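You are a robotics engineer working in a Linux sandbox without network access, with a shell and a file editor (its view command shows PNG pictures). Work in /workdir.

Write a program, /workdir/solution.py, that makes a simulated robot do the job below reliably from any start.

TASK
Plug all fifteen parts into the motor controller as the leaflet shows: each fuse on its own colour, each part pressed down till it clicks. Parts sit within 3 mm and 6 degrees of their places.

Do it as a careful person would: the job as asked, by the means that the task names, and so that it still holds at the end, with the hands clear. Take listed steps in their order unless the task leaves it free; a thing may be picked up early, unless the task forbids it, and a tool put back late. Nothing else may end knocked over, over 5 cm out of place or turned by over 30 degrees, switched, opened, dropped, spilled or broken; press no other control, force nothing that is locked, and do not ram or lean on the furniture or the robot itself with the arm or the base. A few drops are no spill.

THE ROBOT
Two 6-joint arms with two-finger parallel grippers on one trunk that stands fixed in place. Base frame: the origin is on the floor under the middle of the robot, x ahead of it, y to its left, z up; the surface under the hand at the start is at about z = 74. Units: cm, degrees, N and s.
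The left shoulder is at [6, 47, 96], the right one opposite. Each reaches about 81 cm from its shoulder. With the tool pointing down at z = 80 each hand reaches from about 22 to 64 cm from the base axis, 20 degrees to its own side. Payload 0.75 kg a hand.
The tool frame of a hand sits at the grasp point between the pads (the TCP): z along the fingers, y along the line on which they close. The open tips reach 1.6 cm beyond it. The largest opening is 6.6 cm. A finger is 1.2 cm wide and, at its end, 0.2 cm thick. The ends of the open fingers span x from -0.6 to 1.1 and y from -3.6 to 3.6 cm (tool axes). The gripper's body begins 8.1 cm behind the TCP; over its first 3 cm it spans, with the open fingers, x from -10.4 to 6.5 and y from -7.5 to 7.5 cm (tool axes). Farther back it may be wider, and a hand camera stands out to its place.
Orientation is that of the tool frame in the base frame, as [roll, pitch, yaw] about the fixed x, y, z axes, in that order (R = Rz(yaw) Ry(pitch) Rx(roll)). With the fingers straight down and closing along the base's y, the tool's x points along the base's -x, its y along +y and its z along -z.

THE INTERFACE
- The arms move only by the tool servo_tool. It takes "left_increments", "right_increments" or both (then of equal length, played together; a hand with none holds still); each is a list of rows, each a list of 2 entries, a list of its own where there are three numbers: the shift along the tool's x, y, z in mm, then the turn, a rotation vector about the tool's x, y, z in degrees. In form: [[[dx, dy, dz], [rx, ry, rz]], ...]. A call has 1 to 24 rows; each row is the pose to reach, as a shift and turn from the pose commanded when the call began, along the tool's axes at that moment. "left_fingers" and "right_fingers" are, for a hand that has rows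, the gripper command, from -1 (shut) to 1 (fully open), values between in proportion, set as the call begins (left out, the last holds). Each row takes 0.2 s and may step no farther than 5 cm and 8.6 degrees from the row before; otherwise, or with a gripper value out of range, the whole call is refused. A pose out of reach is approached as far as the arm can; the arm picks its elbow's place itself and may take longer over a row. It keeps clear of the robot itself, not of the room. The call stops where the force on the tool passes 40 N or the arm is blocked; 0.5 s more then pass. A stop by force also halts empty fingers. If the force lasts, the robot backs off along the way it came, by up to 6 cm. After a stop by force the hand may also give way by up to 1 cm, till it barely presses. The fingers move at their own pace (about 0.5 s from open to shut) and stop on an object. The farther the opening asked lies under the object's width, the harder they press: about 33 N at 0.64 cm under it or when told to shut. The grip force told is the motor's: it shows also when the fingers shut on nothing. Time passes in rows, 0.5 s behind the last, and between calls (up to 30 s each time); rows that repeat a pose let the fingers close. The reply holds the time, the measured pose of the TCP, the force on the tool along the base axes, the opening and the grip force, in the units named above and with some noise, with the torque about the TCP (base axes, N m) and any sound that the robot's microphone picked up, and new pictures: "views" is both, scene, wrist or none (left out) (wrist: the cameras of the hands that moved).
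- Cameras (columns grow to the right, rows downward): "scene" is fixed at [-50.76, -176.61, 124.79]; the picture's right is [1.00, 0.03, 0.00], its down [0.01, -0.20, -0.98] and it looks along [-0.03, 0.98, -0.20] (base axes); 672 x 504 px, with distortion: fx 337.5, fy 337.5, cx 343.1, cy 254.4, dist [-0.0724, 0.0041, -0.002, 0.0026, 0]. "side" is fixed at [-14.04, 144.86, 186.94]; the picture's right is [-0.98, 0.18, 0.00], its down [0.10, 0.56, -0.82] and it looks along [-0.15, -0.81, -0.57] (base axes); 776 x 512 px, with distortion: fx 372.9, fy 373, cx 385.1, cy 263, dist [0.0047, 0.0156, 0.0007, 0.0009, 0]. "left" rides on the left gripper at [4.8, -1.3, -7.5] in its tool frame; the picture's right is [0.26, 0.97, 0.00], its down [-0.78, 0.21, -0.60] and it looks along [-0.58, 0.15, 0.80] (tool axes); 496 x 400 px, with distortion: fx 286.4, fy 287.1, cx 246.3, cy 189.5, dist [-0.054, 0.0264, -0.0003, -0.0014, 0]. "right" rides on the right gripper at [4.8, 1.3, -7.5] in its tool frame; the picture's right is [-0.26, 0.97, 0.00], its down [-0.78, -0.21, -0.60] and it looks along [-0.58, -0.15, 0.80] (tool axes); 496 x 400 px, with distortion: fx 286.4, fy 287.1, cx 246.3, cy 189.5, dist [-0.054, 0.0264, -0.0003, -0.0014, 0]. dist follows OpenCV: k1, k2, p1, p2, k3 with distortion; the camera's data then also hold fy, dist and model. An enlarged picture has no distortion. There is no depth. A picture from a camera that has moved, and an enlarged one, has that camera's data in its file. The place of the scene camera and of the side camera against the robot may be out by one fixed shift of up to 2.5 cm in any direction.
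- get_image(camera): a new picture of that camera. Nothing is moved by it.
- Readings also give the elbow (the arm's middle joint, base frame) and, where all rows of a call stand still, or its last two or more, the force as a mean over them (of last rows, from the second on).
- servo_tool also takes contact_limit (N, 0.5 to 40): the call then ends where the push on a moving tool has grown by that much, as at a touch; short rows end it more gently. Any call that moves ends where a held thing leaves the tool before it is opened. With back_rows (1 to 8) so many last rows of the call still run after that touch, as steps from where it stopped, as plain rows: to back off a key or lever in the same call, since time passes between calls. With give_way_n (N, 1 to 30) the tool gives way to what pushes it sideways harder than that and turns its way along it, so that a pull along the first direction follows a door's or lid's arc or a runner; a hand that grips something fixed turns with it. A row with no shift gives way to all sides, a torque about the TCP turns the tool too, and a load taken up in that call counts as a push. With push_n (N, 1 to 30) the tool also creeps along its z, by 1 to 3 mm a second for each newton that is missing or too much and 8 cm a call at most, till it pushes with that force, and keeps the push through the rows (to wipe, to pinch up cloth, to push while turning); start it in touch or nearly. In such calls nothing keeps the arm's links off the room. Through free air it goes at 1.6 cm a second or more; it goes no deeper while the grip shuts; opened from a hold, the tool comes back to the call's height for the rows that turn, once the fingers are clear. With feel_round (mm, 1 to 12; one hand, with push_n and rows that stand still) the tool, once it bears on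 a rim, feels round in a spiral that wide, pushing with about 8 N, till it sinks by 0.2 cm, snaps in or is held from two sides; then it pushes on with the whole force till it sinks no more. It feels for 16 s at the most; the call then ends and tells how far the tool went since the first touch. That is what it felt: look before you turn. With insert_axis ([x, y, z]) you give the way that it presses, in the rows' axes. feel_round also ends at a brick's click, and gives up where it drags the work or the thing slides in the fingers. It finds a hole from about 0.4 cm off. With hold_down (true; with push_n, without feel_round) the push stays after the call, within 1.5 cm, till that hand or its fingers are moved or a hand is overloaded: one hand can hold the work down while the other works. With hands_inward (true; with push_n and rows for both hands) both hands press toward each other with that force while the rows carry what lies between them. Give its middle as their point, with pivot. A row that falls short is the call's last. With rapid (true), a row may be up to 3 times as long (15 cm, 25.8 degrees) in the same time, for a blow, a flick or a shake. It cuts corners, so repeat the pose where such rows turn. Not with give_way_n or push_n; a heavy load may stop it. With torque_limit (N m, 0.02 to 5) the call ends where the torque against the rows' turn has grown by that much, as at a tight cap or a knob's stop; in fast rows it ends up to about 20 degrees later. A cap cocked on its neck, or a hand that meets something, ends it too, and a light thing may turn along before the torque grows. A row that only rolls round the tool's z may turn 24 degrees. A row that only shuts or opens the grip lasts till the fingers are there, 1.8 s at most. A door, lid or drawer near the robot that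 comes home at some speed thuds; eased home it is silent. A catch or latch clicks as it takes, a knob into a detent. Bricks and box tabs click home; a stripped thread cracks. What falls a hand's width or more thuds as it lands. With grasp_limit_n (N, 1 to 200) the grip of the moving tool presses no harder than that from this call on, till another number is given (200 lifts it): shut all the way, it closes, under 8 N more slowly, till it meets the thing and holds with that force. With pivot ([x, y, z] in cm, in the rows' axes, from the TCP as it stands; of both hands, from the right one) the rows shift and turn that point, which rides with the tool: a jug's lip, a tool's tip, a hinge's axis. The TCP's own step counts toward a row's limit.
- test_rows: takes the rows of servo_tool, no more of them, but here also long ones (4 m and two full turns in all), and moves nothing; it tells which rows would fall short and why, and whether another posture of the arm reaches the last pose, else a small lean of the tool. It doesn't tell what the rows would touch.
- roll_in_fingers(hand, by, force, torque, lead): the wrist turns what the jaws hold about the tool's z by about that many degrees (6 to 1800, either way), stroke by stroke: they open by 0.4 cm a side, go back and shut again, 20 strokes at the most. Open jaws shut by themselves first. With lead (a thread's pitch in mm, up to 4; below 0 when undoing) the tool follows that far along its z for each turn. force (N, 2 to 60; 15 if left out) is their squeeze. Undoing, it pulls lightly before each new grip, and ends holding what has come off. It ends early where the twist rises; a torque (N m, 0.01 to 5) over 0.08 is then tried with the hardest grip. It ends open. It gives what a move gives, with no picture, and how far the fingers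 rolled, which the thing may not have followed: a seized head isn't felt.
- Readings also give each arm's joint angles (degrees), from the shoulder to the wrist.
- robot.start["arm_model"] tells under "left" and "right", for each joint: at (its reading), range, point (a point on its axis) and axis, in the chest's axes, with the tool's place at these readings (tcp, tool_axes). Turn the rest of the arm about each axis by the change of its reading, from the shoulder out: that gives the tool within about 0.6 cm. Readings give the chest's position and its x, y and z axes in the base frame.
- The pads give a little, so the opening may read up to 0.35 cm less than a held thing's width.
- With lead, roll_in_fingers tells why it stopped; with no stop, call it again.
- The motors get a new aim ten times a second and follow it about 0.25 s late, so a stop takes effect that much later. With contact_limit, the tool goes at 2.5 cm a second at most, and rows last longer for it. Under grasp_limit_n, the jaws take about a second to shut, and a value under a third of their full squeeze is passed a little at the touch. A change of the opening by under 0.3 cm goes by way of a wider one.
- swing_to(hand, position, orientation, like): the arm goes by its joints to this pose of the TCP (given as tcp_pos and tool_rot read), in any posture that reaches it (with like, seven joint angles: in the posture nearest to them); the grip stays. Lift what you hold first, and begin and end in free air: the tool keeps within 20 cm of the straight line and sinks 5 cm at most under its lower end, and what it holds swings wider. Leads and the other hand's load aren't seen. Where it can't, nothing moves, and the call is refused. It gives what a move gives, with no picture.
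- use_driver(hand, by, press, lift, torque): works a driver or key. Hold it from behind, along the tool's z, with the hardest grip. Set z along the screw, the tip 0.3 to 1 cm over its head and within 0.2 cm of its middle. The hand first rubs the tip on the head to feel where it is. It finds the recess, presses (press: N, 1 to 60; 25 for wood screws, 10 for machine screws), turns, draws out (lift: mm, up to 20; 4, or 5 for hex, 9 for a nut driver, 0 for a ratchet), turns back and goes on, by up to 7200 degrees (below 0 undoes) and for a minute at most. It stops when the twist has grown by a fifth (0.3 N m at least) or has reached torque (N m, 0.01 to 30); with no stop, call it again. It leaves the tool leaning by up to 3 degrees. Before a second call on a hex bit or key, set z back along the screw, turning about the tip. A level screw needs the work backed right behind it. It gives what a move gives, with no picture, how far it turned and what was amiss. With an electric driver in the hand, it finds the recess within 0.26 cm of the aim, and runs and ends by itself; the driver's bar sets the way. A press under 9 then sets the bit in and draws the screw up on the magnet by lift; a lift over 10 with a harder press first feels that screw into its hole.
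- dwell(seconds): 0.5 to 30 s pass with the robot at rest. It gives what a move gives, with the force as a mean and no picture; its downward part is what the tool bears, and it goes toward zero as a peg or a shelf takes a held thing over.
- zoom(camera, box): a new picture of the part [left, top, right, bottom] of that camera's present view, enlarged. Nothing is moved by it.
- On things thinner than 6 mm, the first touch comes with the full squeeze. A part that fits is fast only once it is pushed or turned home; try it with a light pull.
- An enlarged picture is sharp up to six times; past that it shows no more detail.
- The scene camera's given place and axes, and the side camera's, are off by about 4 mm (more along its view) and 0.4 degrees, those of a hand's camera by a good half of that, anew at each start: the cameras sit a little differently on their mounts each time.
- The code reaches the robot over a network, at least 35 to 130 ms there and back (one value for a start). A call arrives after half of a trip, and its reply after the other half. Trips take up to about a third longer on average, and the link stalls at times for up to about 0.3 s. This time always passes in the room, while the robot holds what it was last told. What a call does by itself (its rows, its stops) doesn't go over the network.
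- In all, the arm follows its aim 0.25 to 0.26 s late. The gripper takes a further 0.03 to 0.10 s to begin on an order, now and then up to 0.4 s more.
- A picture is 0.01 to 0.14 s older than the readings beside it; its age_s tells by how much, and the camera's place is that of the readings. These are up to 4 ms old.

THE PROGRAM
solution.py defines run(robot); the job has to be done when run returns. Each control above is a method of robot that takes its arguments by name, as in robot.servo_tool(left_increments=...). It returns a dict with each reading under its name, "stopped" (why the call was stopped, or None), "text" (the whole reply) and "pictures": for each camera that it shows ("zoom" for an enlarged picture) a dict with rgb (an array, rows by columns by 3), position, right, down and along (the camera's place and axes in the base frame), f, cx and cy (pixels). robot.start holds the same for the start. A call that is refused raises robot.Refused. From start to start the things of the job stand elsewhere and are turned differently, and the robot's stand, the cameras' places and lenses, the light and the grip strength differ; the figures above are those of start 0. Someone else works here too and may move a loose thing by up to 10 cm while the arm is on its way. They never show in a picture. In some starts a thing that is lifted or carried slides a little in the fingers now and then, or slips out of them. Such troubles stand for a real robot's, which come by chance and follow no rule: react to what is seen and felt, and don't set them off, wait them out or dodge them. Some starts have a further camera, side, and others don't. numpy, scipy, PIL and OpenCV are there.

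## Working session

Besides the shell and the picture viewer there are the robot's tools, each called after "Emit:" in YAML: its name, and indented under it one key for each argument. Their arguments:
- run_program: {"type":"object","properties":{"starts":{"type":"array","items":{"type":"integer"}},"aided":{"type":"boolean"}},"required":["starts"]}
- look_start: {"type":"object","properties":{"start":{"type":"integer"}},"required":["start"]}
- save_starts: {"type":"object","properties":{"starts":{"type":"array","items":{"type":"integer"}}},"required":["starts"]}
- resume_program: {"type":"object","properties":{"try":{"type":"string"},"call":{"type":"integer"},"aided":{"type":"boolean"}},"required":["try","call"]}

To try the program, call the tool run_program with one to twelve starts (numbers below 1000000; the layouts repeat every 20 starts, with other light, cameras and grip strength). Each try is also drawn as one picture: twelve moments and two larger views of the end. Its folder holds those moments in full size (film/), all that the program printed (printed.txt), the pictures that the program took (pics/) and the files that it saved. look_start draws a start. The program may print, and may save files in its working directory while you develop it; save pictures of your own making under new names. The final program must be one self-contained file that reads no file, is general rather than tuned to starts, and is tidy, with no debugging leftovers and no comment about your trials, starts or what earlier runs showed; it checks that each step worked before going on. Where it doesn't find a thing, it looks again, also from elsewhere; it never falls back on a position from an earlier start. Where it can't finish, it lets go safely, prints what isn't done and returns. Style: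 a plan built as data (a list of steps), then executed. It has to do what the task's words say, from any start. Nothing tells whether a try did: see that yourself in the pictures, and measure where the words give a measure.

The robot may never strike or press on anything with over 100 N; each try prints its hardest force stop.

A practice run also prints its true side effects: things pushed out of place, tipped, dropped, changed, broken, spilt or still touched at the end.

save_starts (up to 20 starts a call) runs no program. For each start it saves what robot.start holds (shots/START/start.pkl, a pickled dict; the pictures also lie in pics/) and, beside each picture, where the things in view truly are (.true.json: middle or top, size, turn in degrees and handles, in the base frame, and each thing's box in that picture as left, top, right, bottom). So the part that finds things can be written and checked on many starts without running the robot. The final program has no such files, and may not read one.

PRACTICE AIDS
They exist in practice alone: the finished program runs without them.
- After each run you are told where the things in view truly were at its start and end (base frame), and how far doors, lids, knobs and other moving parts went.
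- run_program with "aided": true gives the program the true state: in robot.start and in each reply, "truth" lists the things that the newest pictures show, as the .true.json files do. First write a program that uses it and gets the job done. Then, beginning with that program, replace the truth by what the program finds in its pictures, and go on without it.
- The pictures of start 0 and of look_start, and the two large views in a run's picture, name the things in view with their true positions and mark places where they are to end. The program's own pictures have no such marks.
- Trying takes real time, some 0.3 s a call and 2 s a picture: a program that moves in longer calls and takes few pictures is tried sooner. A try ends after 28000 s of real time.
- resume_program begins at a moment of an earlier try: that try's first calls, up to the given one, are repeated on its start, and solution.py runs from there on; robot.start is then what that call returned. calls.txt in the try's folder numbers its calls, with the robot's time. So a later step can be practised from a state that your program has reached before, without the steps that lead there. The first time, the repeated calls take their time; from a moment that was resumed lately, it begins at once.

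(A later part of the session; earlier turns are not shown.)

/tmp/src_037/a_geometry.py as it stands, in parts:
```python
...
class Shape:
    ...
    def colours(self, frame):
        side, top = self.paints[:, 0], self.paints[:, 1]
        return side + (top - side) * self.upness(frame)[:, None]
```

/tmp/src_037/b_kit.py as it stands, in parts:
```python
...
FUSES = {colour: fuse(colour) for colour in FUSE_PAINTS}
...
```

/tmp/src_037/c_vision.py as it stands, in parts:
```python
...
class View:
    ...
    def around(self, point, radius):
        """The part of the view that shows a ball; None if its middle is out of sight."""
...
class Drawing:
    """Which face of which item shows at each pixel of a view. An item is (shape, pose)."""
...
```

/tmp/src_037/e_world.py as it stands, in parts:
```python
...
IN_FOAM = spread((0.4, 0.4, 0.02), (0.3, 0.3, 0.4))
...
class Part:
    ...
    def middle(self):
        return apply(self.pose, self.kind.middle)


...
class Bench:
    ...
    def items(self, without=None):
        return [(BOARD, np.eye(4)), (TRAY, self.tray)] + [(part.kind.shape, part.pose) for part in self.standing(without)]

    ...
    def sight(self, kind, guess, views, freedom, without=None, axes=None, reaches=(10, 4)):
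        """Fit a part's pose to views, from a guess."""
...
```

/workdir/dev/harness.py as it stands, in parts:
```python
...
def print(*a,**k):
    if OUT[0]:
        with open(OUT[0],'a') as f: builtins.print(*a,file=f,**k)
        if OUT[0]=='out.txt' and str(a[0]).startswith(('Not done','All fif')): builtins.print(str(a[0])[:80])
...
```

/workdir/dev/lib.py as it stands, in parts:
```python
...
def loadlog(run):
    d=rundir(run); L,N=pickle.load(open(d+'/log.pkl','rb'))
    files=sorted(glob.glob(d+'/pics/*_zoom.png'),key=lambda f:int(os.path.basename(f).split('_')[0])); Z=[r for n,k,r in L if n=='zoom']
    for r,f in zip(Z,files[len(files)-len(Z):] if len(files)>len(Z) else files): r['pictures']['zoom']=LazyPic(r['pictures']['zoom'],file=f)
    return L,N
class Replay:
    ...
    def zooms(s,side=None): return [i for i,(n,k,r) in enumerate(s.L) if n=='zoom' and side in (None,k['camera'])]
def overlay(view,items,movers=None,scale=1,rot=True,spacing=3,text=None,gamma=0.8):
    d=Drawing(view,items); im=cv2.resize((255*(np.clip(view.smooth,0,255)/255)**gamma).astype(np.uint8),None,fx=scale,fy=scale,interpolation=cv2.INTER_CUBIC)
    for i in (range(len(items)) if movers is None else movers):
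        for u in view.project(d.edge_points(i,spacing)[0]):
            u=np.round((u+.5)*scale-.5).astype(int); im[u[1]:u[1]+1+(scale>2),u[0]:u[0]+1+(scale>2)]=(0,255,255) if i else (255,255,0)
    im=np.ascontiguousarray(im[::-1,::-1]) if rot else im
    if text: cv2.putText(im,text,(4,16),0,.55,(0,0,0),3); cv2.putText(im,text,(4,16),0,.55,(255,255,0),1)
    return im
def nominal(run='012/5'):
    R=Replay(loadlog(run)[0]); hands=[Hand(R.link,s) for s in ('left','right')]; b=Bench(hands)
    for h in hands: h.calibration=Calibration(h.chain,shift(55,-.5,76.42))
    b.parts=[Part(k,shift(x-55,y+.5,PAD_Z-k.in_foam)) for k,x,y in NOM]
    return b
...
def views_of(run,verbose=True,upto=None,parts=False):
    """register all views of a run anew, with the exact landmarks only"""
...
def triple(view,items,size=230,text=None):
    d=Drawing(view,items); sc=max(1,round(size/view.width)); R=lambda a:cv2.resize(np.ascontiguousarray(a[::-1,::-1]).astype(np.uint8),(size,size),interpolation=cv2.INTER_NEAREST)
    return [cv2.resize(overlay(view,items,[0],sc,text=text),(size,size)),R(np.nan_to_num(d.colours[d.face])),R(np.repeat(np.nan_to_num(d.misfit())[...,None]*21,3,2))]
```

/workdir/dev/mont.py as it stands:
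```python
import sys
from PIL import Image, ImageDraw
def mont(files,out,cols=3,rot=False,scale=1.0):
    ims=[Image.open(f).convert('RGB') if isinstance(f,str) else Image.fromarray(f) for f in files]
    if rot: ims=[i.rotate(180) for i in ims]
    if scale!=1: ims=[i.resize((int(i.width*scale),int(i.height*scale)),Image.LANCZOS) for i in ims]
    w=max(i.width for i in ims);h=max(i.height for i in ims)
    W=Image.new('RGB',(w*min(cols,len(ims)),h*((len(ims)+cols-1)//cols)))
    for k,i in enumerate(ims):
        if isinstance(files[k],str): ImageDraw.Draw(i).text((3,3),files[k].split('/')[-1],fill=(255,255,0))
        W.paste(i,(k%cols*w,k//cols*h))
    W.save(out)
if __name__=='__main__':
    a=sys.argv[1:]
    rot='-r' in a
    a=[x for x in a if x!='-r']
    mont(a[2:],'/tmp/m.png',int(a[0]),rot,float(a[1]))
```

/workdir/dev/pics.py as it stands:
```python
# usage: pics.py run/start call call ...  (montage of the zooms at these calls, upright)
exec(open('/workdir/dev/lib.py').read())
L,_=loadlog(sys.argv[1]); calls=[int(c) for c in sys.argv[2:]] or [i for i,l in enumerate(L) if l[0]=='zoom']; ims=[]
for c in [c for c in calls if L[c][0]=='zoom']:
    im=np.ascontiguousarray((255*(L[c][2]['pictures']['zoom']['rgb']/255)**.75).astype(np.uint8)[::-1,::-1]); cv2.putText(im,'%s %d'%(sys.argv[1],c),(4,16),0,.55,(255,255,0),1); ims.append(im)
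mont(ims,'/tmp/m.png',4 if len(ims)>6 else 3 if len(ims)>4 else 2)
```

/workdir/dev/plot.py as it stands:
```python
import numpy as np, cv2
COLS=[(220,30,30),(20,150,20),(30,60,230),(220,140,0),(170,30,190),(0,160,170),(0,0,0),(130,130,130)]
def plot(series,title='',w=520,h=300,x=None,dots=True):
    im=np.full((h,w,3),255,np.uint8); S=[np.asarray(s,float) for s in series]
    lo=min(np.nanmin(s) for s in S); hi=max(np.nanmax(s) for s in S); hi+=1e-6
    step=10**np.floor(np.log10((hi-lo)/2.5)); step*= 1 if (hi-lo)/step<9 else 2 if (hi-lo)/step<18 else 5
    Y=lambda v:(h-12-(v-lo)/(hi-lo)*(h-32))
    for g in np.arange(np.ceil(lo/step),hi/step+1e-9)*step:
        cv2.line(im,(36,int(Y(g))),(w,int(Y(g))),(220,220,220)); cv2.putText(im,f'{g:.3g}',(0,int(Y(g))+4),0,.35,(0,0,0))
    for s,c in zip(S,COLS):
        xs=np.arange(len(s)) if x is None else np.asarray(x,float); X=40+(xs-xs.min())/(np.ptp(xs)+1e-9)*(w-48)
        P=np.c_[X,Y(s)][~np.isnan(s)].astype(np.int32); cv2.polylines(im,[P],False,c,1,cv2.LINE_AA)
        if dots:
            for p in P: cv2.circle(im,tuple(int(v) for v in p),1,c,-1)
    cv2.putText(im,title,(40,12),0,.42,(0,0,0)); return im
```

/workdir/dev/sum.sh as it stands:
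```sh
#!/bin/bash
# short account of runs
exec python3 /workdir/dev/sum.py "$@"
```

Emit:
run_program:
  starts: [29,30,31,32,33,34,35,36]

```text
start 29: the program ran to its end; ended at 979 s after 798 calls; force stops 0; side effects: none; picture: runs/037_start29/film.png
truly, at the start (base frame, cm): processor module middle [49.0, -24.3, 76.1], turned -90.0 degrees; terminal plug middle [63.0, -17.3, 76.5], turned -90.0 degrees; terminal plug middle [63.0, -22.6, 76.5], turned -90.0 degrees; terminal plug middle [63.0, -27.9, 76.5], turned -90.0 degrees; plug-in relay middle [49.0, 25.0, 77.3], turned -90.0 degrees; plug-in relay middle [49.0, 17.5, 77.3], turned -90.0 degrees; red fuse middle [56.0, -22.6, 76.2], turned -90.0 degrees; blue fuse middle [56.0, -27.9, 76.2], turned -90.0 degrees; yellow fuse middle [56.0, -17.3, 76.2], turned -90.0 degrees; encoder knob middle [49.0, -17.3, 76.8], turned -90.0 degrees; cup carrier middle [52.5, 59.5, 76.9], turned -90.0 degrees; cup practice board middle [56.0, 61.0, 75.5], turned -90.0 degrees; carrier handle middle [66.5, 59.5, 81.1], turned -90.0 degrees; small black lid middle [47.5, 44.7, 75.8], turned -90.0 degrees; black patch lead middle [44.8, -44.3, 74.3]; black patch plug middle [54.9, -39.8, 74.6], turned -90.0 degrees
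truly, at the end (base frame, cm): processor module middle [49.7, 7.7, 77.5], turned -91.0 degrees; display module middle [49.6, 0.3, 77.5], turned -90.0 degrees; driver module middle [54.9, 8.7, 77.7], turned -90.0 degrees; driver module middle [54.9, 4.5, 77.7], turned -91.0 degrees; driver module middle [54.8, 0.2, 77.7], turned -91.0 degrees; terminal plug middle [60.3, 8.6, 77.8], turned -89.0 degrees; terminal plug middle [60.2, 4.4, 77.8], turned -90.0 degrees; terminal plug middle [60.2, 0.2, 77.8], turned -90.0 degrees; plug-in relay middle [60.1, -5.0, 78.6], turned -91.0 degrees; plug-in relay middle [60.1, -10.2, 78.6], turned -91.0 degrees; red fuse middle [54.9, -4.2, 77.6], turned -91.0 degrees; blue fuse middle [54.9, -7.6, 77.5], turned -91.0 degrees; yellow fuse middle [54.9, -11.0, 77.5], turned -91.0 degrees; encoder knob middle [49.5, -5.5, 78.1], turned -91.0 degrees; encoder knob middle [49.5, -10.3, 78.1], turned -91.0 degrees; small black lid middle [46.8, 35.4, 75.8], turned -90.0 degrees
All fifteen parts have clicked home.
calls 799 real 2442 cpu 140 clicks 15

start 30: the program ran to its end; ended at 1205 s after 919 calls; force stops 0; side effects: none; picture: runs/037_start30/film.png
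truly, at the start (base frame, cm): processor module middle [49.0, -24.3, 76.1], turned -90.0 degrees; display module middle [63.0, 24.5, 76.2], turned -90.0 degrees; driver module middle [56.0, 26.9, 76.4], turned -90.0 degrees; driver module middle [56.0, 21.6, 76.4], turned -90.0 degrees; driver module middle [56.0, 16.3, 76.4], turned -90.0 degrees; terminal plug middle [63.0, -17.3, 76.5], turned -90.0 degrees; terminal plug middle [63.0, -22.6, 76.5], turned -90.0 degrees; terminal plug middle [63.0, -27.9, 76.5], turned -90.0 degrees; plug-in relay middle [49.0, 25.0, 77.3], turned -90.0 degrees; plug-in relay middle [49.0, 17.5, 77.3], turned -90.0 degrees; red fuse middle [56.0, -22.6, 76.2], turned -90.0 degrees; blue fuse middle [56.0, -27.9, 76.2], turned -90.0 degrees; yellow fuse middle [56.0, -17.3, 76.2], turned -90.0 degrees; encoder knob middle [63.0, 17.0, 76.8], turned -90.0 degrees; encoder knob middle [49.0, -17.3, 76.8], turned -90.0 degrees; controller main board middle [55.0, -0.5, 76.7], turned -90.0 degrees
truly, at the end (base frame, cm): processor module middle [49.7, 7.9, 77.5], turned -90.0 degrees; display module middle [49.7, 0.4, 77.5], turned -89.0 degrees; driver module middle [54.9, 8.8, 77.7], turned -90.0 degrees; driver module middle [54.9, 4.6, 77.7], turned -91.0 degrees; driver module middle [54.9, 0.4, 77.7], turned -90.0 degrees; terminal plug middle [60.3, 8.8, 77.8], turned -90.0 degrees; terminal plug middle [60.3, 4.6, 77.8], turned -90.0 degrees; terminal plug middle [60.3, 0.4, 77.8], turned -90.0 degrees; plug-in relay middle [60.2, -4.8, 78.6], turned -90.0 degrees; plug-in relay middle [60.2, -10.0, 78.6], turned -90.0 degrees; red fuse middle [55.0, -4.0, 77.5], turned -90.0 degrees; blue fuse middle [55.0, -7.4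, 77.6], turned -90.0 degrees; yellow fuse middle [55.0, -10.8, 77.5], turned -90.0 degrees; encoder knob middle [49.7, -5.4, 78.1], turned -90.0 degrees; encoder knob middle [49.6, -10.2, 78.1], turned -90.0 degrees; small black lid middle [46.8, 35.4, 75.8], turned -90.0 degrees
All fifteen parts have clicked home.
calls 920 real 2938 cpu 251 clicks 15

start 31: the program ran to its end; ended at 1014 s after 807 calls; force stops 0; side effects: none; picture: runs/037_start31/film.png
truly, at the start (base frame, cm): processor module middle [49.0, -24.3, 76.1], turned -90.0 degrees; display module middle [63.0, 24.5, 76.2], turned -90.0 degrees; driver module middle [56.0, 26.9, 76.4], turned -90.0 degrees; driver module middle [56.0, 21.6, 76.4], turned -90.0 degrees; driver module middle [56.0, 16.3, 76.4], turned -90.0 degrees; terminal plug middle [63.0, -17.3, 76.5], turned -90.0 degrees; terminal plug middle [63.0, -22.6, 76.5], turned -90.0 degrees; terminal plug middle [63.0, -27.9, 76.5], turned -90.0 degrees; plug-in relay middle [49.0, 25.0, 77.3], turned -90.0 degrees; plug-in relay middle [49.0, 17.5, 77.3], turned -90.0 degrees; red fuse middle [56.0, -22.6, 76.2], turned -90.0 degrees; blue fuse middle [56.0, -27.9, 76.2], turned -90.0 degrees; yellow fuse middle [56.0, -17.3, 76.2], turned -90.0 degrees; encoder knob middle [63.0, 17.0, 76.8], turned -90.0 degrees; encoder knob middle [49.0, -17.3, 76.8], turned -90.0 degrees; small black lid middle [46.8, 35.4, 75.8], turned -90.0 degrees
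truly, at the end (base frame, cm): processor module middle [49.6, 7.9, 77.5], turned -91.0 degrees; display module middle [49.5, 0.5, 77.5], turned -91.0 degrees; driver module middle [54.8, 8.8, 77.7], turned -91.0 degrees; driver module middle [54.8, 4.6, 77.7], turned -92.0 degrees; driver module middle [54.7, 0.4, 77.7], turned -91.0 degrees; terminal plug middle [60.2, 8.7, 77.8], turned -91.0 degrees; terminal plug middle [60.2, 4.5, 77.8], turned -91.0 degrees; terminal plug middle [60.1, 0.2, 77.8], turned -92.0 degrees; plug-in relay middle [60.0, -4.9, 78.6], turned -92.0 degrees; plug-in relay middle [59.8, -10.1, 78.6], turned -91.0 degrees; red fuse middle [54.7, -4.0, 77.6], turned -91.0 degrees; blue fuse middle [54.7, -7.4, 77.6], turned -91.0 degrees; yellow fuse middle [54.6, -10.8, 77.6], turned -91.0 degrees; encoder knob middle [49.3, -5.3, 78.1], turned -90.0 degrees; encoder knob middle [49.3, -10.1, 78.1], turned -91.0 degrees; small black lid middle [46.8, 35.4, 75.8], turned -90.0 degrees
All fifteen parts have clicked home.
calls 808 real 2460 cpu 211 clicks 15

start 32: the program ran to its end; ended at 1091 s after 851 calls; force stops 0; side effects: none; picture: runs/037_start32/film.png
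truly, at the start (base frame, cm): processor module middle [49.0, -24.3, 76.1], turned -90.0 degrees; display module middle [63.0, 24.5, 76.2], turned -90.0 degrees; driver module middle [56.0, 26.9, 76.4], turned -90.0 degrees; driver module middle [56.0, 21.6, 76.4], turned -90.0 degrees; driver module middle [56.0, 16.3, 76.4], turned -90.0 degrees; terminal plug middle [63.0, -17.3, 76.5], turned -90.0 degrees; terminal plug middle [63.0, -22.6, 76.5], turned -90.0 degrees; terminal plug middle [63.0, -27.9, 76.5], turned -90.0 degrees; plug-in relay middle [49.0, 25.0, 77.3], turned -90.0 degrees; plug-in relay middle [49.0, 17.5, 77.3], turned -90.0 degrees; red fuse middle [56.0, -22.6, 76.2], turned -90.0 degrees; blue fuse middle [56.0, -27.9, 76.2], turned -90.0 degrees; yellow fuse middle [56.0, -17.3, 76.2], turned -90.0 degrees; encoder knob middle [63.0, 17.0, 76.8], turned -90.0 degrees; encoder knob middle [49.0, -17.3, 76.8], turned -90.0 degrees; controller main board middle [55.0, -0.5, 76.7], turned -90.0 degrees
truly, at the end (base frame, cm): processor module middle [49.8, 7.8, 77.5], turned -91.0 degrees; display module middle [49.7, 0.3, 77.5], turned -90.0 degrees; driver module middle [55.0, 8.6, 77.7], turned -91.0 degrees; driver module middle [55.0, 4.4, 77.7], turned -91.0 degrees; driver module middle [54.9, 0.2, 77.7], turned -91.0 degrees; terminal plug middle [60.4, 8.5, 77.8], turned -91.0 degrees; terminal plug middle [60.4, 4.3, 77.8], turned -91.0 degrees; terminal plug middle [60.3, 0.1, 77.8], turned -91.0 degrees; plug-in relay middle [60.1, -5.1, 78.6], turned -91.0 degrees; plug-in relay middle [60.0, -10.3, 78.6], turned -91.0 degrees; red fuse middle [54.9, -4.2, 77.6], turned -91.0 degrees; blue fuse middle [54.9, -7.6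, 77.6], turned -91.0 degrees; yellow fuse middle [54.8, -11.0, 77.6], turned -91.0 degrees; encoder knob middle [49.6, -5.5, 78.1], turned -90.0 degrees; encoder knob middle [49.5, -10.3, 78.1], turned -91.0 degrees; small black lid middle [46.8, 35.4, 75.8], turned -90.0 degrees
All fifteen parts have clicked home.
calls 852 real 2737 cpu 172 clicks 15

start 33: the program ran to its end; ended at 1166 s after 950 calls; force stops 0; side effects: none; picture: runs/037_start33/film.png
truly, at the start (base frame, cm): processor module middle [49.0, -24.2, 76.1], turned -90.0 degrees; display module middle [63.0, 24.5, 76.2], turned -90.0 degrees; driver module middle [56.0, 26.9, 76.4], turned -90.0 degrees; driver module middle [56.0, 21.6, 76.4], turned -90.0 degrees; driver module middle [56.0, 16.3, 76.4], turned -90.0 degrees; terminal plug middle [63.0, -17.3, 76.5], turned -90.0 degrees; terminal plug middle [63.0, -22.6, 76.5], turned -90.0 degrees; terminal plug middle [63.0, -27.9, 76.5], turned -90.0 degrees; plug-in relay middle [49.0, 25.0, 77.3], turned -90.0 degrees; plug-in relay middle [49.0, 17.5, 77.3], turned -90.0 degrees; red fuse middle [56.0, -22.6, 76.2], turned -90.0 degrees; blue fuse middle [56.0, -27.9, 76.2], turned -90.0 degrees; yellow fuse middle [56.0, -17.3, 76.2], turned -90.0 degrees; encoder knob middle [63.0, 17.0, 76.8], turned -90.0 degrees; encoder knob middle [49.0, -17.3, 76.8], turned -90.0 degrees; controller main board middle [55.0, -0.5, 76.7], turned -90.0 degrees
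truly, at the end (base frame, cm): processor module middle [49.6, 7.7, 77.4], turned -91.0 degrees; display module middle [49.4, 0.2, 77.5], turned -91.0 degrees; driver module middle [54.8, 8.5, 77.7], turned -91.0 degrees; driver module middle [54.7, 4.3, 77.7], turned -91.0 degrees; driver module middle [54.6, 0.1, 77.7], turned -91.0 degrees; terminal plug middle [60.2, 8.3, 77.8], turned -91.0 degrees; terminal plug middle [60.1, 4.1, 77.8], turned -90.0 degrees; terminal plug middle [60.0, -0.1, 77.8], turned -91.0 degrees; plug-in relay middle [59.9, -5.3, 78.6], turned -91.0 degrees; plug-in relay middle [59.7, -10.4, 78.6], turned -91.0 degrees; red fuse middle [54.7, -4.3, 77.6], turned -91.0 degrees; blue fuse middle [54.6, -7.7, 77.5], turned -91.0 degrees; yellow fuse middle [54.5, -11.1, 77.5], turned -91.0 degrees; encoder knob middle [49.3, -5.6, 78.1], turned -91.0 degrees; encoder knob middle [49.1, -10.4, 78.1], turned -86.0 degrees; small black lid middle [46.8, 35.4, 75.8], turned -90.0 degrees
All fifteen parts have clicked home.
calls 951 real 2833 cpu 157 clicks 15

start 34: the program ran to its end; ended at 1035 s after 873 calls; force stops 0; side effects: none; picture: runs/037_start34/film.png
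truly, at the start (base frame, cm): processor module middle [49.0, -24.3, 76.1], turned -90.0 degrees; display module middle [63.0, 24.5, 76.2], turned -90.0 degrees; driver module middle [56.0, 26.9, 76.4], turned -90.0 degrees; driver module middle [56.0, 21.6, 76.4], turned -90.0 degrees; driver module middle [56.0, 16.3, 76.4], turned -90.0 degrees; terminal plug middle [63.0, -17.3, 76.5], turned -90.0 degrees; terminal plug middle [63.0, -22.6, 76.5], turned -90.0 degrees; terminal plug middle [63.0, -27.9, 76.5], turned -90.0 degrees; plug-in relay middle [49.0, 25.0, 77.3], turned -90.0 degrees; plug-in relay middle [49.0, 17.5, 77.3], turned -90.0 degrees; red fuse middle [56.0, -22.6, 76.2], turned -90.0 degrees; blue fuse middle [56.0, -27.9, 76.2], turned -90.0 degrees; yellow fuse middle [56.0, -17.3, 76.2], turned -90.0 degrees; encoder knob middle [63.0, 17.0, 76.8], turned -90.0 degrees; encoder knob middle [49.0, -17.3, 76.8], turned -90.0 degrees; controller main board middle [55.0, -0.5, 76.7], turned -90.0 degrees
truly, at the end (base frame, cm): processor module middle [49.5, 8.3, 77.5], turned -91.0 degrees; display module middle [49.4, 0.8, 77.5], turned -90.0 degrees; driver module middle [54.7, 9.2, 77.7], turned -91.0 degrees; driver module middle [54.7, 5.0, 77.7], turned -91.0 degrees; driver module middle [54.6, 0.8, 77.7], turned -91.0 degrees; terminal plug middle [60.1, 9.1, 77.8], turned -92.0 degrees; terminal plug middle [60.1, 4.9, 77.8], turned -91.0 degrees; terminal plug middle [60.0, 0.6, 77.8], turned -91.0 degrees; plug-in relay middle [59.9, -4.5, 78.7], turned -91.0 degrees; plug-in relay middle [59.8, -9.7, 78.7], turned -91.0 degrees; red fuse middle [54.7, -3.7, 77.5], turned -91.0 degrees; blue fuse middle [54.6, -7.1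, 77.5], turned -91.0 degrees; yellow fuse middle [54.5, -10.5, 77.6], turned -91.0 degrees; encoder knob middle [49.3, -5.0, 78.1], turned -91.0 degrees; encoder knob middle [49.2, -9.8, 78.1], turned -83.0 degrees; small black lid middle [46.8, 35.4, 75.8], turned -90.0 degrees
All fifteen parts have clicked home.
calls 874 real 2685 cpu 150 clicks 15

start 35: the program ran to its end; ended at 969 s after 820 calls; force stops 0; side effects: none; picture: runs/037_start35/film.png
truly, at the start (base frame, cm): processor module middle [49.0, -24.3, 76.1], turned -90.0 degrees; display module middle [63.0, 24.5, 76.2], turned -90.0 degrees; terminal plug middle [63.0, -17.3, 76.5], turned -90.0 degrees; terminal plug middle [63.0, -22.6, 76.5], turned -90.0 degrees; terminal plug middle [63.0, -27.9, 76.5], turned -90.0 degrees; plug-in relay middle [49.0, 25.0, 77.3], turned -90.0 degrees; plug-in relay middle [49.0, 17.5, 77.3], turned -90.0 degrees; encoder knob middle [49.0, -17.3, 76.8], turned -90.0 degrees; cup carrier middle [52.5, 59.5, 76.9], turned -90.0 degrees; red patch lead middle [44.8, -58.8, 74.3]; cup practice board middle [56.0, 61.0, 75.5], turned -90.0 degrees; carrier handle middle [66.5, 59.5, 81.1], turned -90.0 degrees; small black lid middle [47.5, 44.7, 75.8], turned -90.0 degrees; red patch plug middle [54.9, -63.3, 74.6], turned -90.0 degrees; red patch plug middle [54.9, -54.3, 74.6], turned -90.0 degrees
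truly, at the end (base frame, cm): processor module middle [49.7, 7.8, 77.4], turned -91.0 degrees; display module middle [49.6, 0.4, 77.5], turned -91.0 degrees; driver module middle [55.0, 8.7, 77.7], turned -91.0 degrees; driver module middle [54.9, 4.5, 77.7], turned -91.0 degrees; driver module middle [54.8, 0.3, 77.7], turned -91.0 degrees; terminal plug middle [60.4, 8.6, 77.8], turned -91.0 degrees; terminal plug middle [60.3, 4.4, 77.8], turned -91.0 degrees; terminal plug middle [60.2, 0.2, 77.8], turned -91.0 degrees; plug-in relay middle [60.1, -5.0, 78.6], turned -91.0 degrees; plug-in relay middle [60.0, -10.2, 78.6], turned -91.0 degrees; red fuse middle [54.9, -4.1, 77.5], turned -91.0 degrees; blue fuse middle [54.9, -7.5, 77.6], turned -91.0 degrees; yellow fuse middle [54.8, -10.9, 77.5], turned -91.0 degrees; encoder knob middle [49.5, -5.4, 78.1], turned -89.0 degrees; encoder knob middle [49.4, -10.2, 78.1], turned -92.0 degrees; small black lid middle [46.8, 35.4, 75.8], turned -90.0 degrees
All fifteen parts have clicked home.
calls 821 real 2348 cpu 165 clicks 15

start 36: the program ran to its end; ended at 959 s after 826 calls; force stops 0; side effects: none; picture: runs/037_start36/film.png
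truly, at the start (base frame, cm): processor module middle [49.0, -24.3, 76.1], turned -90.0 degrees; display module middle [63.0, 24.5, 76.2], turned -90.0 degrees; driver module middle [56.0, 26.9, 76.4], turned -90.0 degrees; driver module middle [56.0, 21.6, 76.4], turned -90.0 degrees; driver module middle [56.0, 16.3, 76.4], turned -90.0 degrees; terminal plug middle [63.0, -17.3, 76.5], turned -90.0 degrees; terminal plug middle [63.0, -22.6, 76.5], turned -90.0 degrees; terminal plug middle [63.0, -27.9, 76.5], turned -90.0 degrees; plug-in relay middle [49.0, 25.0, 77.3], turned -90.0 degrees; plug-in relay middle [49.0, 17.5, 77.3], turned -90.0 degrees; red fuse middle [56.0, -22.6, 76.2], turned -90.0 degrees; blue fuse middle [56.0, -27.9, 76.2], turned -90.0 degrees; yellow fuse middle [56.0, -17.3, 76.2], turned -90.0 degrees; encoder knob middle [63.0, 17.0, 76.8], turned -90.0 degrees; encoder knob middle [49.0, -17.3, 76.8], turned -90.0 degrees; controller main board middle [55.0, -0.5, 76.7], turned -90.0 degrees
truly, at the end (base frame, cm): processor module middle [49.9, 8.0, 77.6], turned -92.0 degrees; display module middle [49.8, 0.6, 77.5], turned -91.0 degrees; driver module middle [55.1, 8.9, 77.7], turned -91.0 degrees; driver module middle [55.0, 4.7, 77.7], turned -91.0 degrees; driver module middle [55.0, 0.5, 77.7], turned -91.0 degrees; terminal plug middle [60.5, 8.8, 77.8], turned -91.0 degrees; terminal plug middle [60.4, 4.6, 77.8], turned -91.0 degrees; terminal plug middle [60.4, 0.3, 77.8], turned -91.0 degrees; plug-in relay middle [60.2, -4.9, 78.6], turned -91.0 degrees; plug-in relay middle [60.1, -10.0, 78.6], turned -91.0 degrees; red fuse middle [55.0, -4.0, 77.6], turned -91.0 degrees; blue fuse middle [55.0, -7.4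, 77.5], turned -91.0 degrees; yellow fuse middle [54.9, -10.8, 77.6], turned -91.0 degrees; encoder knob middle [49.6, -5.2, 78.1], turned -92.0 degrees; encoder knob middle [49.5, -10.0, 78.1], turned -96.0 degrees; small black lid middle [46.8, 35.4, 75.8], turned -90.0 degrees
All fifteen parts have clicked home.
calls 827 real 2338 cpu 139 clicks 15
```

```bash
cd /workdir; dev/sum.sh 037 | sed 's/the //g' | grep -E '^---|!|<|MISS|NOHOME|SILENT|deg\[|deg.*deg' | cut -c1-420
```

```text
--- 037_start29
DRIVER1@435: #352 l0/25>seat in 24N z0.8 4.0deg[-0.3, -4.0, -0.3]
DRIVER3@532: #428 l0/50>seat in 20N z0.8 4.4deg[-0.3, -4.3, -0.9]
10A@578: #465 r0/35>seat MISS[-0.8, 5.0, -7.6] in 20N z0.5 1.5deg
15A@634: #515 r0/25>seat MISS[-3.0, 1.1, -0.1] in 24N z0.6 0.9deg
TORQUE@917: #751 r75/25>seat in 20N z0.0 1.6deg <All fifteen parts have clicked home.>
--- 037_start30 !a blue fuse is nowhere to be seen
RELAY1@393: #297 l0/25>mat #323 r0/50>seat !relay has turned in fingers #349 r0/0held>mat #365 r0/50>seat in 26N z0.7 1.2deg
DRIVER1@611: #473 l0/25>seat in 20N z0.9 3.5deg[0.3, -3.5, -0.5]
DRIVER3@711: #546 l0/50>seat in 24N z0.8 3.5deg[-0.2, -3.5, -0.2]
PROCESSOR@906: #713 r0/20>mat #740 l0/30>seat MISS[3.2, -1.2, 1.6] in 24N z0.7 1.8deg
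TORQUE@1135: #862 r0/25>seat in <896 reg l 0.44 150 [-0. 0.02 -0. -0.07 0.01 -0.03] REG-FAILED> 20N z0.2 1.7deg <All fifteen parts have clicked home.>
--- 037_start31
DRIVER2@450: #380 l0/35>seat in 20N z1.0 3.8deg[-0.1, -3.6, -1.1]
DRIVER3@492: #416 l0/50>seat !fingers did not take driver #442 l0/50>seat in 20N z0.8 3.1deg
TORQUE@940: #742 r0/25>seat in <771 reg l 0.33 184 [-0.01 0.02 -0. -0.03 0. -0.03] REG-FAILED> <771 reg l 0.29 196 [-0.01 0.01 -0. -0.03 0. -0.03] REG-FAILED> !left camera does not see kit where it was <All fifteen parts have clicked home.>
--- 037_start32
RELAY1@270: #214 l0/25>mat <232 reg l 0.42 133 [-0.01 -0.01 0. -0.03 -0.03 0.02] REG-FAILED> <232 reg l 0.44 136 [-0. -0. 0. -0.01 -0.02 0.01] REG-FAILED> !left camera does not see kit where it was #242 l0/0held>mat #258 r0/50>seat in 26N z0.6 0.5deg
RELAY2@377: #302 l0/25>mat #326 r0/35>seat !relay is not where it was #349 r0/35>seat in 26N z0.1 0.9deg
DRIVER2@555: #434 l0/35>seat in 24N z0.9 4.4deg[-0.3, -4.3, -0.9]
TORQUE@1002: #779 r0/25>seat in 20N z0.2 1.8deg z0.4 2.6deg <All fifteen parts have clicked home.>
--- 037_start33
DRIVER1@465: #373 l0/25>seat in 24N z0.8 4.1deg[-0.3, -4.1, -0.1]
DRIVER2@516: #413 l0/35>seat in 24N z0.8 4.4deg[-0.4, -4.3, -0.8]
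20A@714: #576 r0/25>seat in 24N z0.9 5.6deg[-4.8, 1.8, -2.2] z0.7 5.4deg[-4.5, 1.3, -2.6] z0.7 5.6deg[-4.0, 0.9, -3.8] z0.8 7.0deg[-5.7, 2.8, -3.0] z0.8 7.2deg[-6.1, 2.1, -3.3] z0.6 5.5deg[-3.9, 0.8, -3.8] z0.6 6.3deg[-4.1, 2.8, -3.9] !no part sits right in 20 A yet
TORQUE@1103: #898 r345/25>seat in 20N z0.1 1.1deg <All fifteen parts have clicked home.>
--- 037_start34
MOTOR3@198: #158 r0/25>mat #184 r30/45>seat MISS[3.1, 0.0, 4.4] in 20N z0.8 1.1deg
DRIVER1@441: #364 l0/25>seat in 24N z0.8 4.5deg[-0.2, -4.5, -0.6]
DRIVER2@492: #405 l0/35>seat in 24N z0.8 4.7deg[-0.5, -4.5, -1.3] z0.9 2.7deg
20A@685: #582 r0/25>seat in 24N z0.5 4.0deg[-2.8, 1.3, -2.5]
DISPLAY@833: #695 l0/35>seat in NOHOME31N z1.8 6.8deg[0.3, -6.8, -0.3] SILENT20N z0.5 1.2deg
TORQUE@970: #817 r345/25>seat in 20N z0.1 1.0deg <All fifteen parts have clicked home.>
--- 037_start35
RELAY2@338: #280 l0/25>mat #306 r0/35>seat MISS[2.7, -0.7, -0.2] in 24N z0.4 1.7deg
DRIVER1@427: #365 l0/25>seat in 24N z0.9 3.9deg[-0.0, -3.8, -0.7]
20A@648: #562 r0/25>seat in 24N z1.0 5.1deg[-3.3, 2.8, -2.7] z0.5 1.3deg
PROCESSOR@725: #631 r0/20>mat #656 l0/25>seat MISS[-3.7, -2.1, -4.4] in 24N z0.6 1.7deg
TORQUE@915: #775 r0/25>seat in 20N z0.1 1.4deg <All fifteen parts have clicked home.>
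--- 037_start36
DRIVER2@478: #407 l0/35>seat in 24N z0.8 4.0deg[-0.2, -3.9, -0.8]
20A@652: #562 r0/25>seat in 24N z0.6 6.1deg[-4.4, 2.4, -3.4] z0.4 1.5deg
TORQUE@899: #775 r0/25>seat in 20N z-0.1 0.9deg <All fifteen parts have clicked home.>
```

```bash
cd /workdir; grep -n " find " runs/037_start30/out.txt | awk '{printf "%s %s %s %s %s %s; ", $1,$3,$4,$5,$6,$7}' | sed "s/{'anyhow': True}/ANY/g; s/[0-9]*://g; s/{}//g" | cut -c1-1800; echo; grep "sight blue" runs/037_start30/out.txt | head -3; cat > /tmp/t4.py <<'E'
exec(open('/workdir/dev/lib.py').read())
run='037/30'; L,_=loadlog(run); Z=Replay(L).zooms()
vs,b=views_of(run,False,upto=Z[11]); ims=[]; K=FUSES['blue']; p=[p for p in nominal().parts if p.kind is K][0]
views=[v for _,_,v,_ in vs[-4:-2]]; s=b.sight(K,p.pose,views,IN_FOAM); print(s.edges,s.misfit)
for v in views:
    ims.append(overlay(v,b.items()))
    c=v.around(p.middle(),2); d=Drawing(c,[(K.shape,s.pose)]+b.items()); print(d.gain,d.sheen,[(np.median(c.smooth[d.face==f],0).round(),d.colours[f].round(),(d.face==f).sum()) for f in range(len(K.faces)) if (d.face==f).sum()>30])
    t=triple(c,[(K.shape,s.pose)]+b.items(),165); im=np.zeros((400,496,3),np.uint8); im[:165,:495]=np.hstack(t); ims.append(im)
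mont(ims,'/tmp/m.png',2)
E
python3 /tmp/t4.py
```

```text
26 relay  -0.90 [ 0.82; 26 relay  -0.90 [ 0.82; 26 display  -0.66 [ 6.65; 26 processor  0.53 [ -5.99; 26 driver  -0.28 [ 3.9; 26 driver  -0.28 [ 3.9; 26 driver  -0.28 [ 3.9; 26 terminal plug  0.80 [; 26 terminal plug  0.82 [; 26 terminal plug  0.82 [; 26 red fuse  0.61 [; 26 blue fuse  0.18 [; 26 yellow fuse  0.30 [; 26 knob  0.67 [ -5.97; 26 knob  -1.00 False ; 31 relay  0.69 [-6. 25.56; 31 relay  0.49 [-6.02 18.07; 31 display  0.61 [ 7.89; 31 driver  0.51 [ 1.; 31 driver  0.40 [ 0.97; 31 driver  0.40 [ 0.99; 31 blue fuse  -1.00 False; 31 knob  0.68 [ 8.04; 36 blue fuse ANY 0.28; 42 blue fuse ANY -0.20; 47 blue fuse ANY -1.00; 52 blue fuse ANY 0.31; 58 blue fuse ANY -1.00; 63 blue fuse ANY 0.54; 70 blue fuse ANY -1.00; 74 blue fuse ANY 0.32; 80 blue fuse ANY -0.19; 85 blue fuse ANY -1.00; 90 blue fuse ANY -0.98; 95 blue fuse ANY 0.56; 102 blue fuse ANY -1.00; 106 blue fuse ANY -1.00; 111 blue fuse ANY -1.00; While to find the parts a; 124 blue fuse  0.30 [; 

26   sight blue fuse 0.63 5.6 75 at [  0.99 -27.41  -1.19   0.1   -0.03   0.09] by [-0.11  0.14 -0.02  0.1  -0.03  0.09]
26   sight blue fuse 0.64 5.5 76 at [  0.99 -27.42  -1.19   0.08  -0.02   0.13] by [-0.09 -0.09 -0.02  0.08 -0.02  0.13]
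36   sight blue fuse 0.61 4.0 87 at [  0.97 -27.41  -1.19   0.2   -0.03   0.16] by [-0.07  0.11 -0.02  0.2  -0.03  0.16]
0.6731830331330293 5.130435
[1.01 1.06 1.18] [15.11  5.89  8.3 ] [(array([101.,  75., 102.], dtype=float32), array([ 41.,  59., 105.]), np.int64(73)), (array([ 72.,  63., 107.], dtype=float32), array([ 41.,  59., 105.]), np.int64(77)), (array([ 87.,  84., 128.], dtype=float32), array([ 41.,  59., 105.]), np.int64(33)), (array([ 90., 109., 173.], dtype=float32), array([ 67., 105., 177.]), np.int64(192)), (array([166., 173., 202.], dtype=float32), array([nan, nan, nan]), np.int64(82))]
[1.17 1.36 1.52] [18.9   7.93 12.45] [(array([ 82.,  85., 144.], dtype=float32), array([ 49.,  76., 137.]), np.int64(94)), (array([105.,  84., 133.], dtype=float32), array([ 49.,  76., 137.]), np.int64(207)), (array([ 89., 110., 173.], dtype=float32), array([ 49.,  76., 137.]), np.int64(35)), (array([106., 111., 176.], dtype=float32), array([ 49.,  76., 137.]), np.int64(60)), (array([114., 146., 229.], dtype=float32), array([ 80., 136., 230.]), np.int64(203)), (array([204., 220., 248.], dtype=float32), array([nan, nan, nan]), np.int64(82))]
```

View /tmp/m.png

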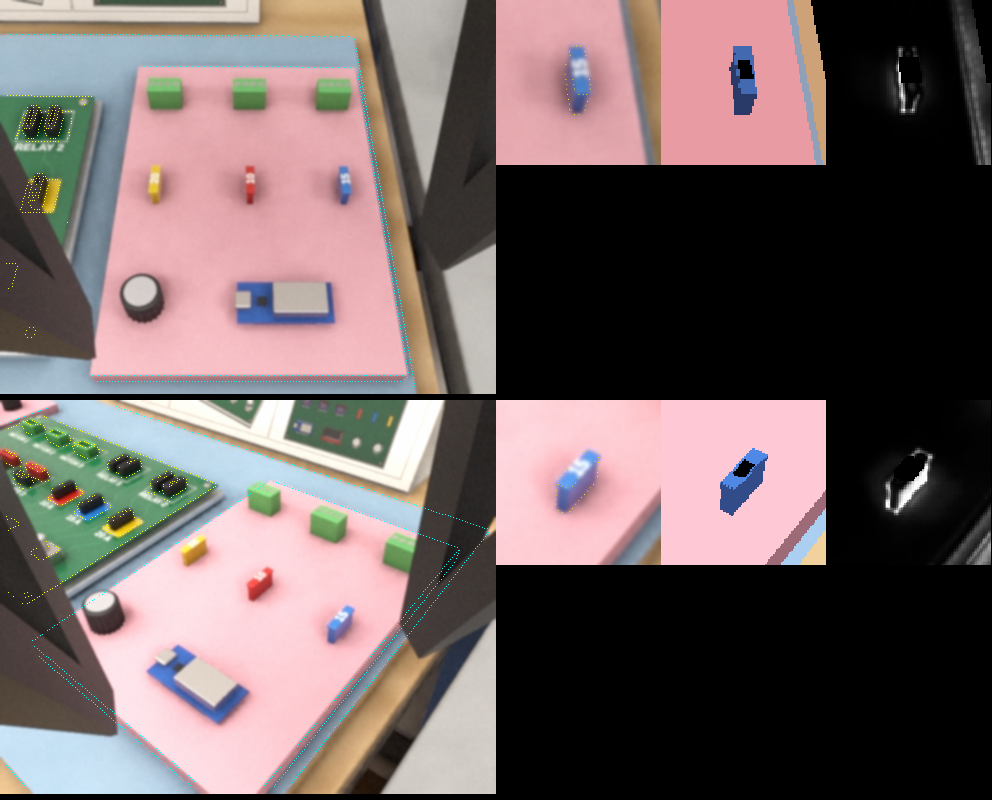

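```bash
cd /workdir; grep " find blue" runs/037_start30/out.txt | cut -c1-90 | sed "s/{'anyhow': True}//" | grep -v False; grep -E "^(38|39|41|42|54|55|57|58) " runs/037_start30/out.txt | grep -v sight| cut -c1-110; grep "^42 " runs/037_start30/out.txt | grep sight | head -2;  python3 dev/pics.py 037/30 39 42 55 58 61 63
```

```text
26  find blue fuse {} 0.18 [  0.99 -27.42  -1.19   0.08  -0.02   0.13]
36  find blue fuse  0.28 [  0.97 -27.41  -1.19   0.21  -0.02   0.14]
42  find blue fuse  -0.20 [  0.78 -27.53  -1.17  -0.07   0.23   0.29]
52  find blue fuse  0.31 [-1.15 -7.01 -0.69 31.69 58.37 23.54]
63  find blue fuse  0.54 [ -1.38  -6.18   0.13 -51.28  58.1  -37.18]
74  find blue fuse  0.32 [  0.94 -27.45  -1.18  -0.01  -0.04   0.01]
80  find blue fuse  -0.19 [  0.94 -27.53  -1.17  -0.22   0.22   0.44]
90  find blue fuse  -0.98 [ -0.76  -9.49  -1.22 -16.2   49.59 -84.39]
95  find blue fuse  0.56 [ -1.47  -6.55   0.25 -66.11  52.53 -23.07]
124  find blue fuse {} 0.30 [  0.96 -27.43  -1.19   0.07  -0.01   0.14]
38   reg r 0.91 286 [ 0.09  0.07  0.03 -0.1   0.29 -0.09] 
39   reg r 0.92 155 [ 0.   -0.66 -0.21  1.44  0.05 -0.05] 
41   reg r 0.92 350 [-0.43  0.55  0.14 -0.77 -0.9  -0.4 ] 
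42   reg r 0.69 385 [-0.01  0.09 -1.17  1.41  0.43  0.3 ] 
42  find blue fuse {'anyhow': True} -0.20 [  0.78 -27.53  -1.17  -0.07   0.23   0.29]
54   reg r 0.66 234 [-0.01  0.06 -0.24  0.13 -0.6   0.32] 
55   reg r 0.82 821 [ 0.02  0.07  0.09 -0.27  0.24 -0.35] 
57   reg r 0.68 263 [ 0.03  0.02  0.14 -0.18  0.08  0.  ] 
58   reg r 0.82 1039 [ 0.04 -0.06 -0.04  0.44 -0.    0.21] 
58  find blue fuse {'anyhow': True} -1.00 False
42   sight blue fuse 0.36 6.7 243 at [  0.78 -27.53  -1.17  -0.07   0.23   0.29] by [-0.07  0.03 -0.   -0.07  0.23  0.29]
42   sight blue fuse 0.14 7.4 425 at [   0.71  -28.12    1.01 -138.54  -28.67   22.42] by [ -0.1    0.08   0.08   0.02 -11.73   5.3 ]
```

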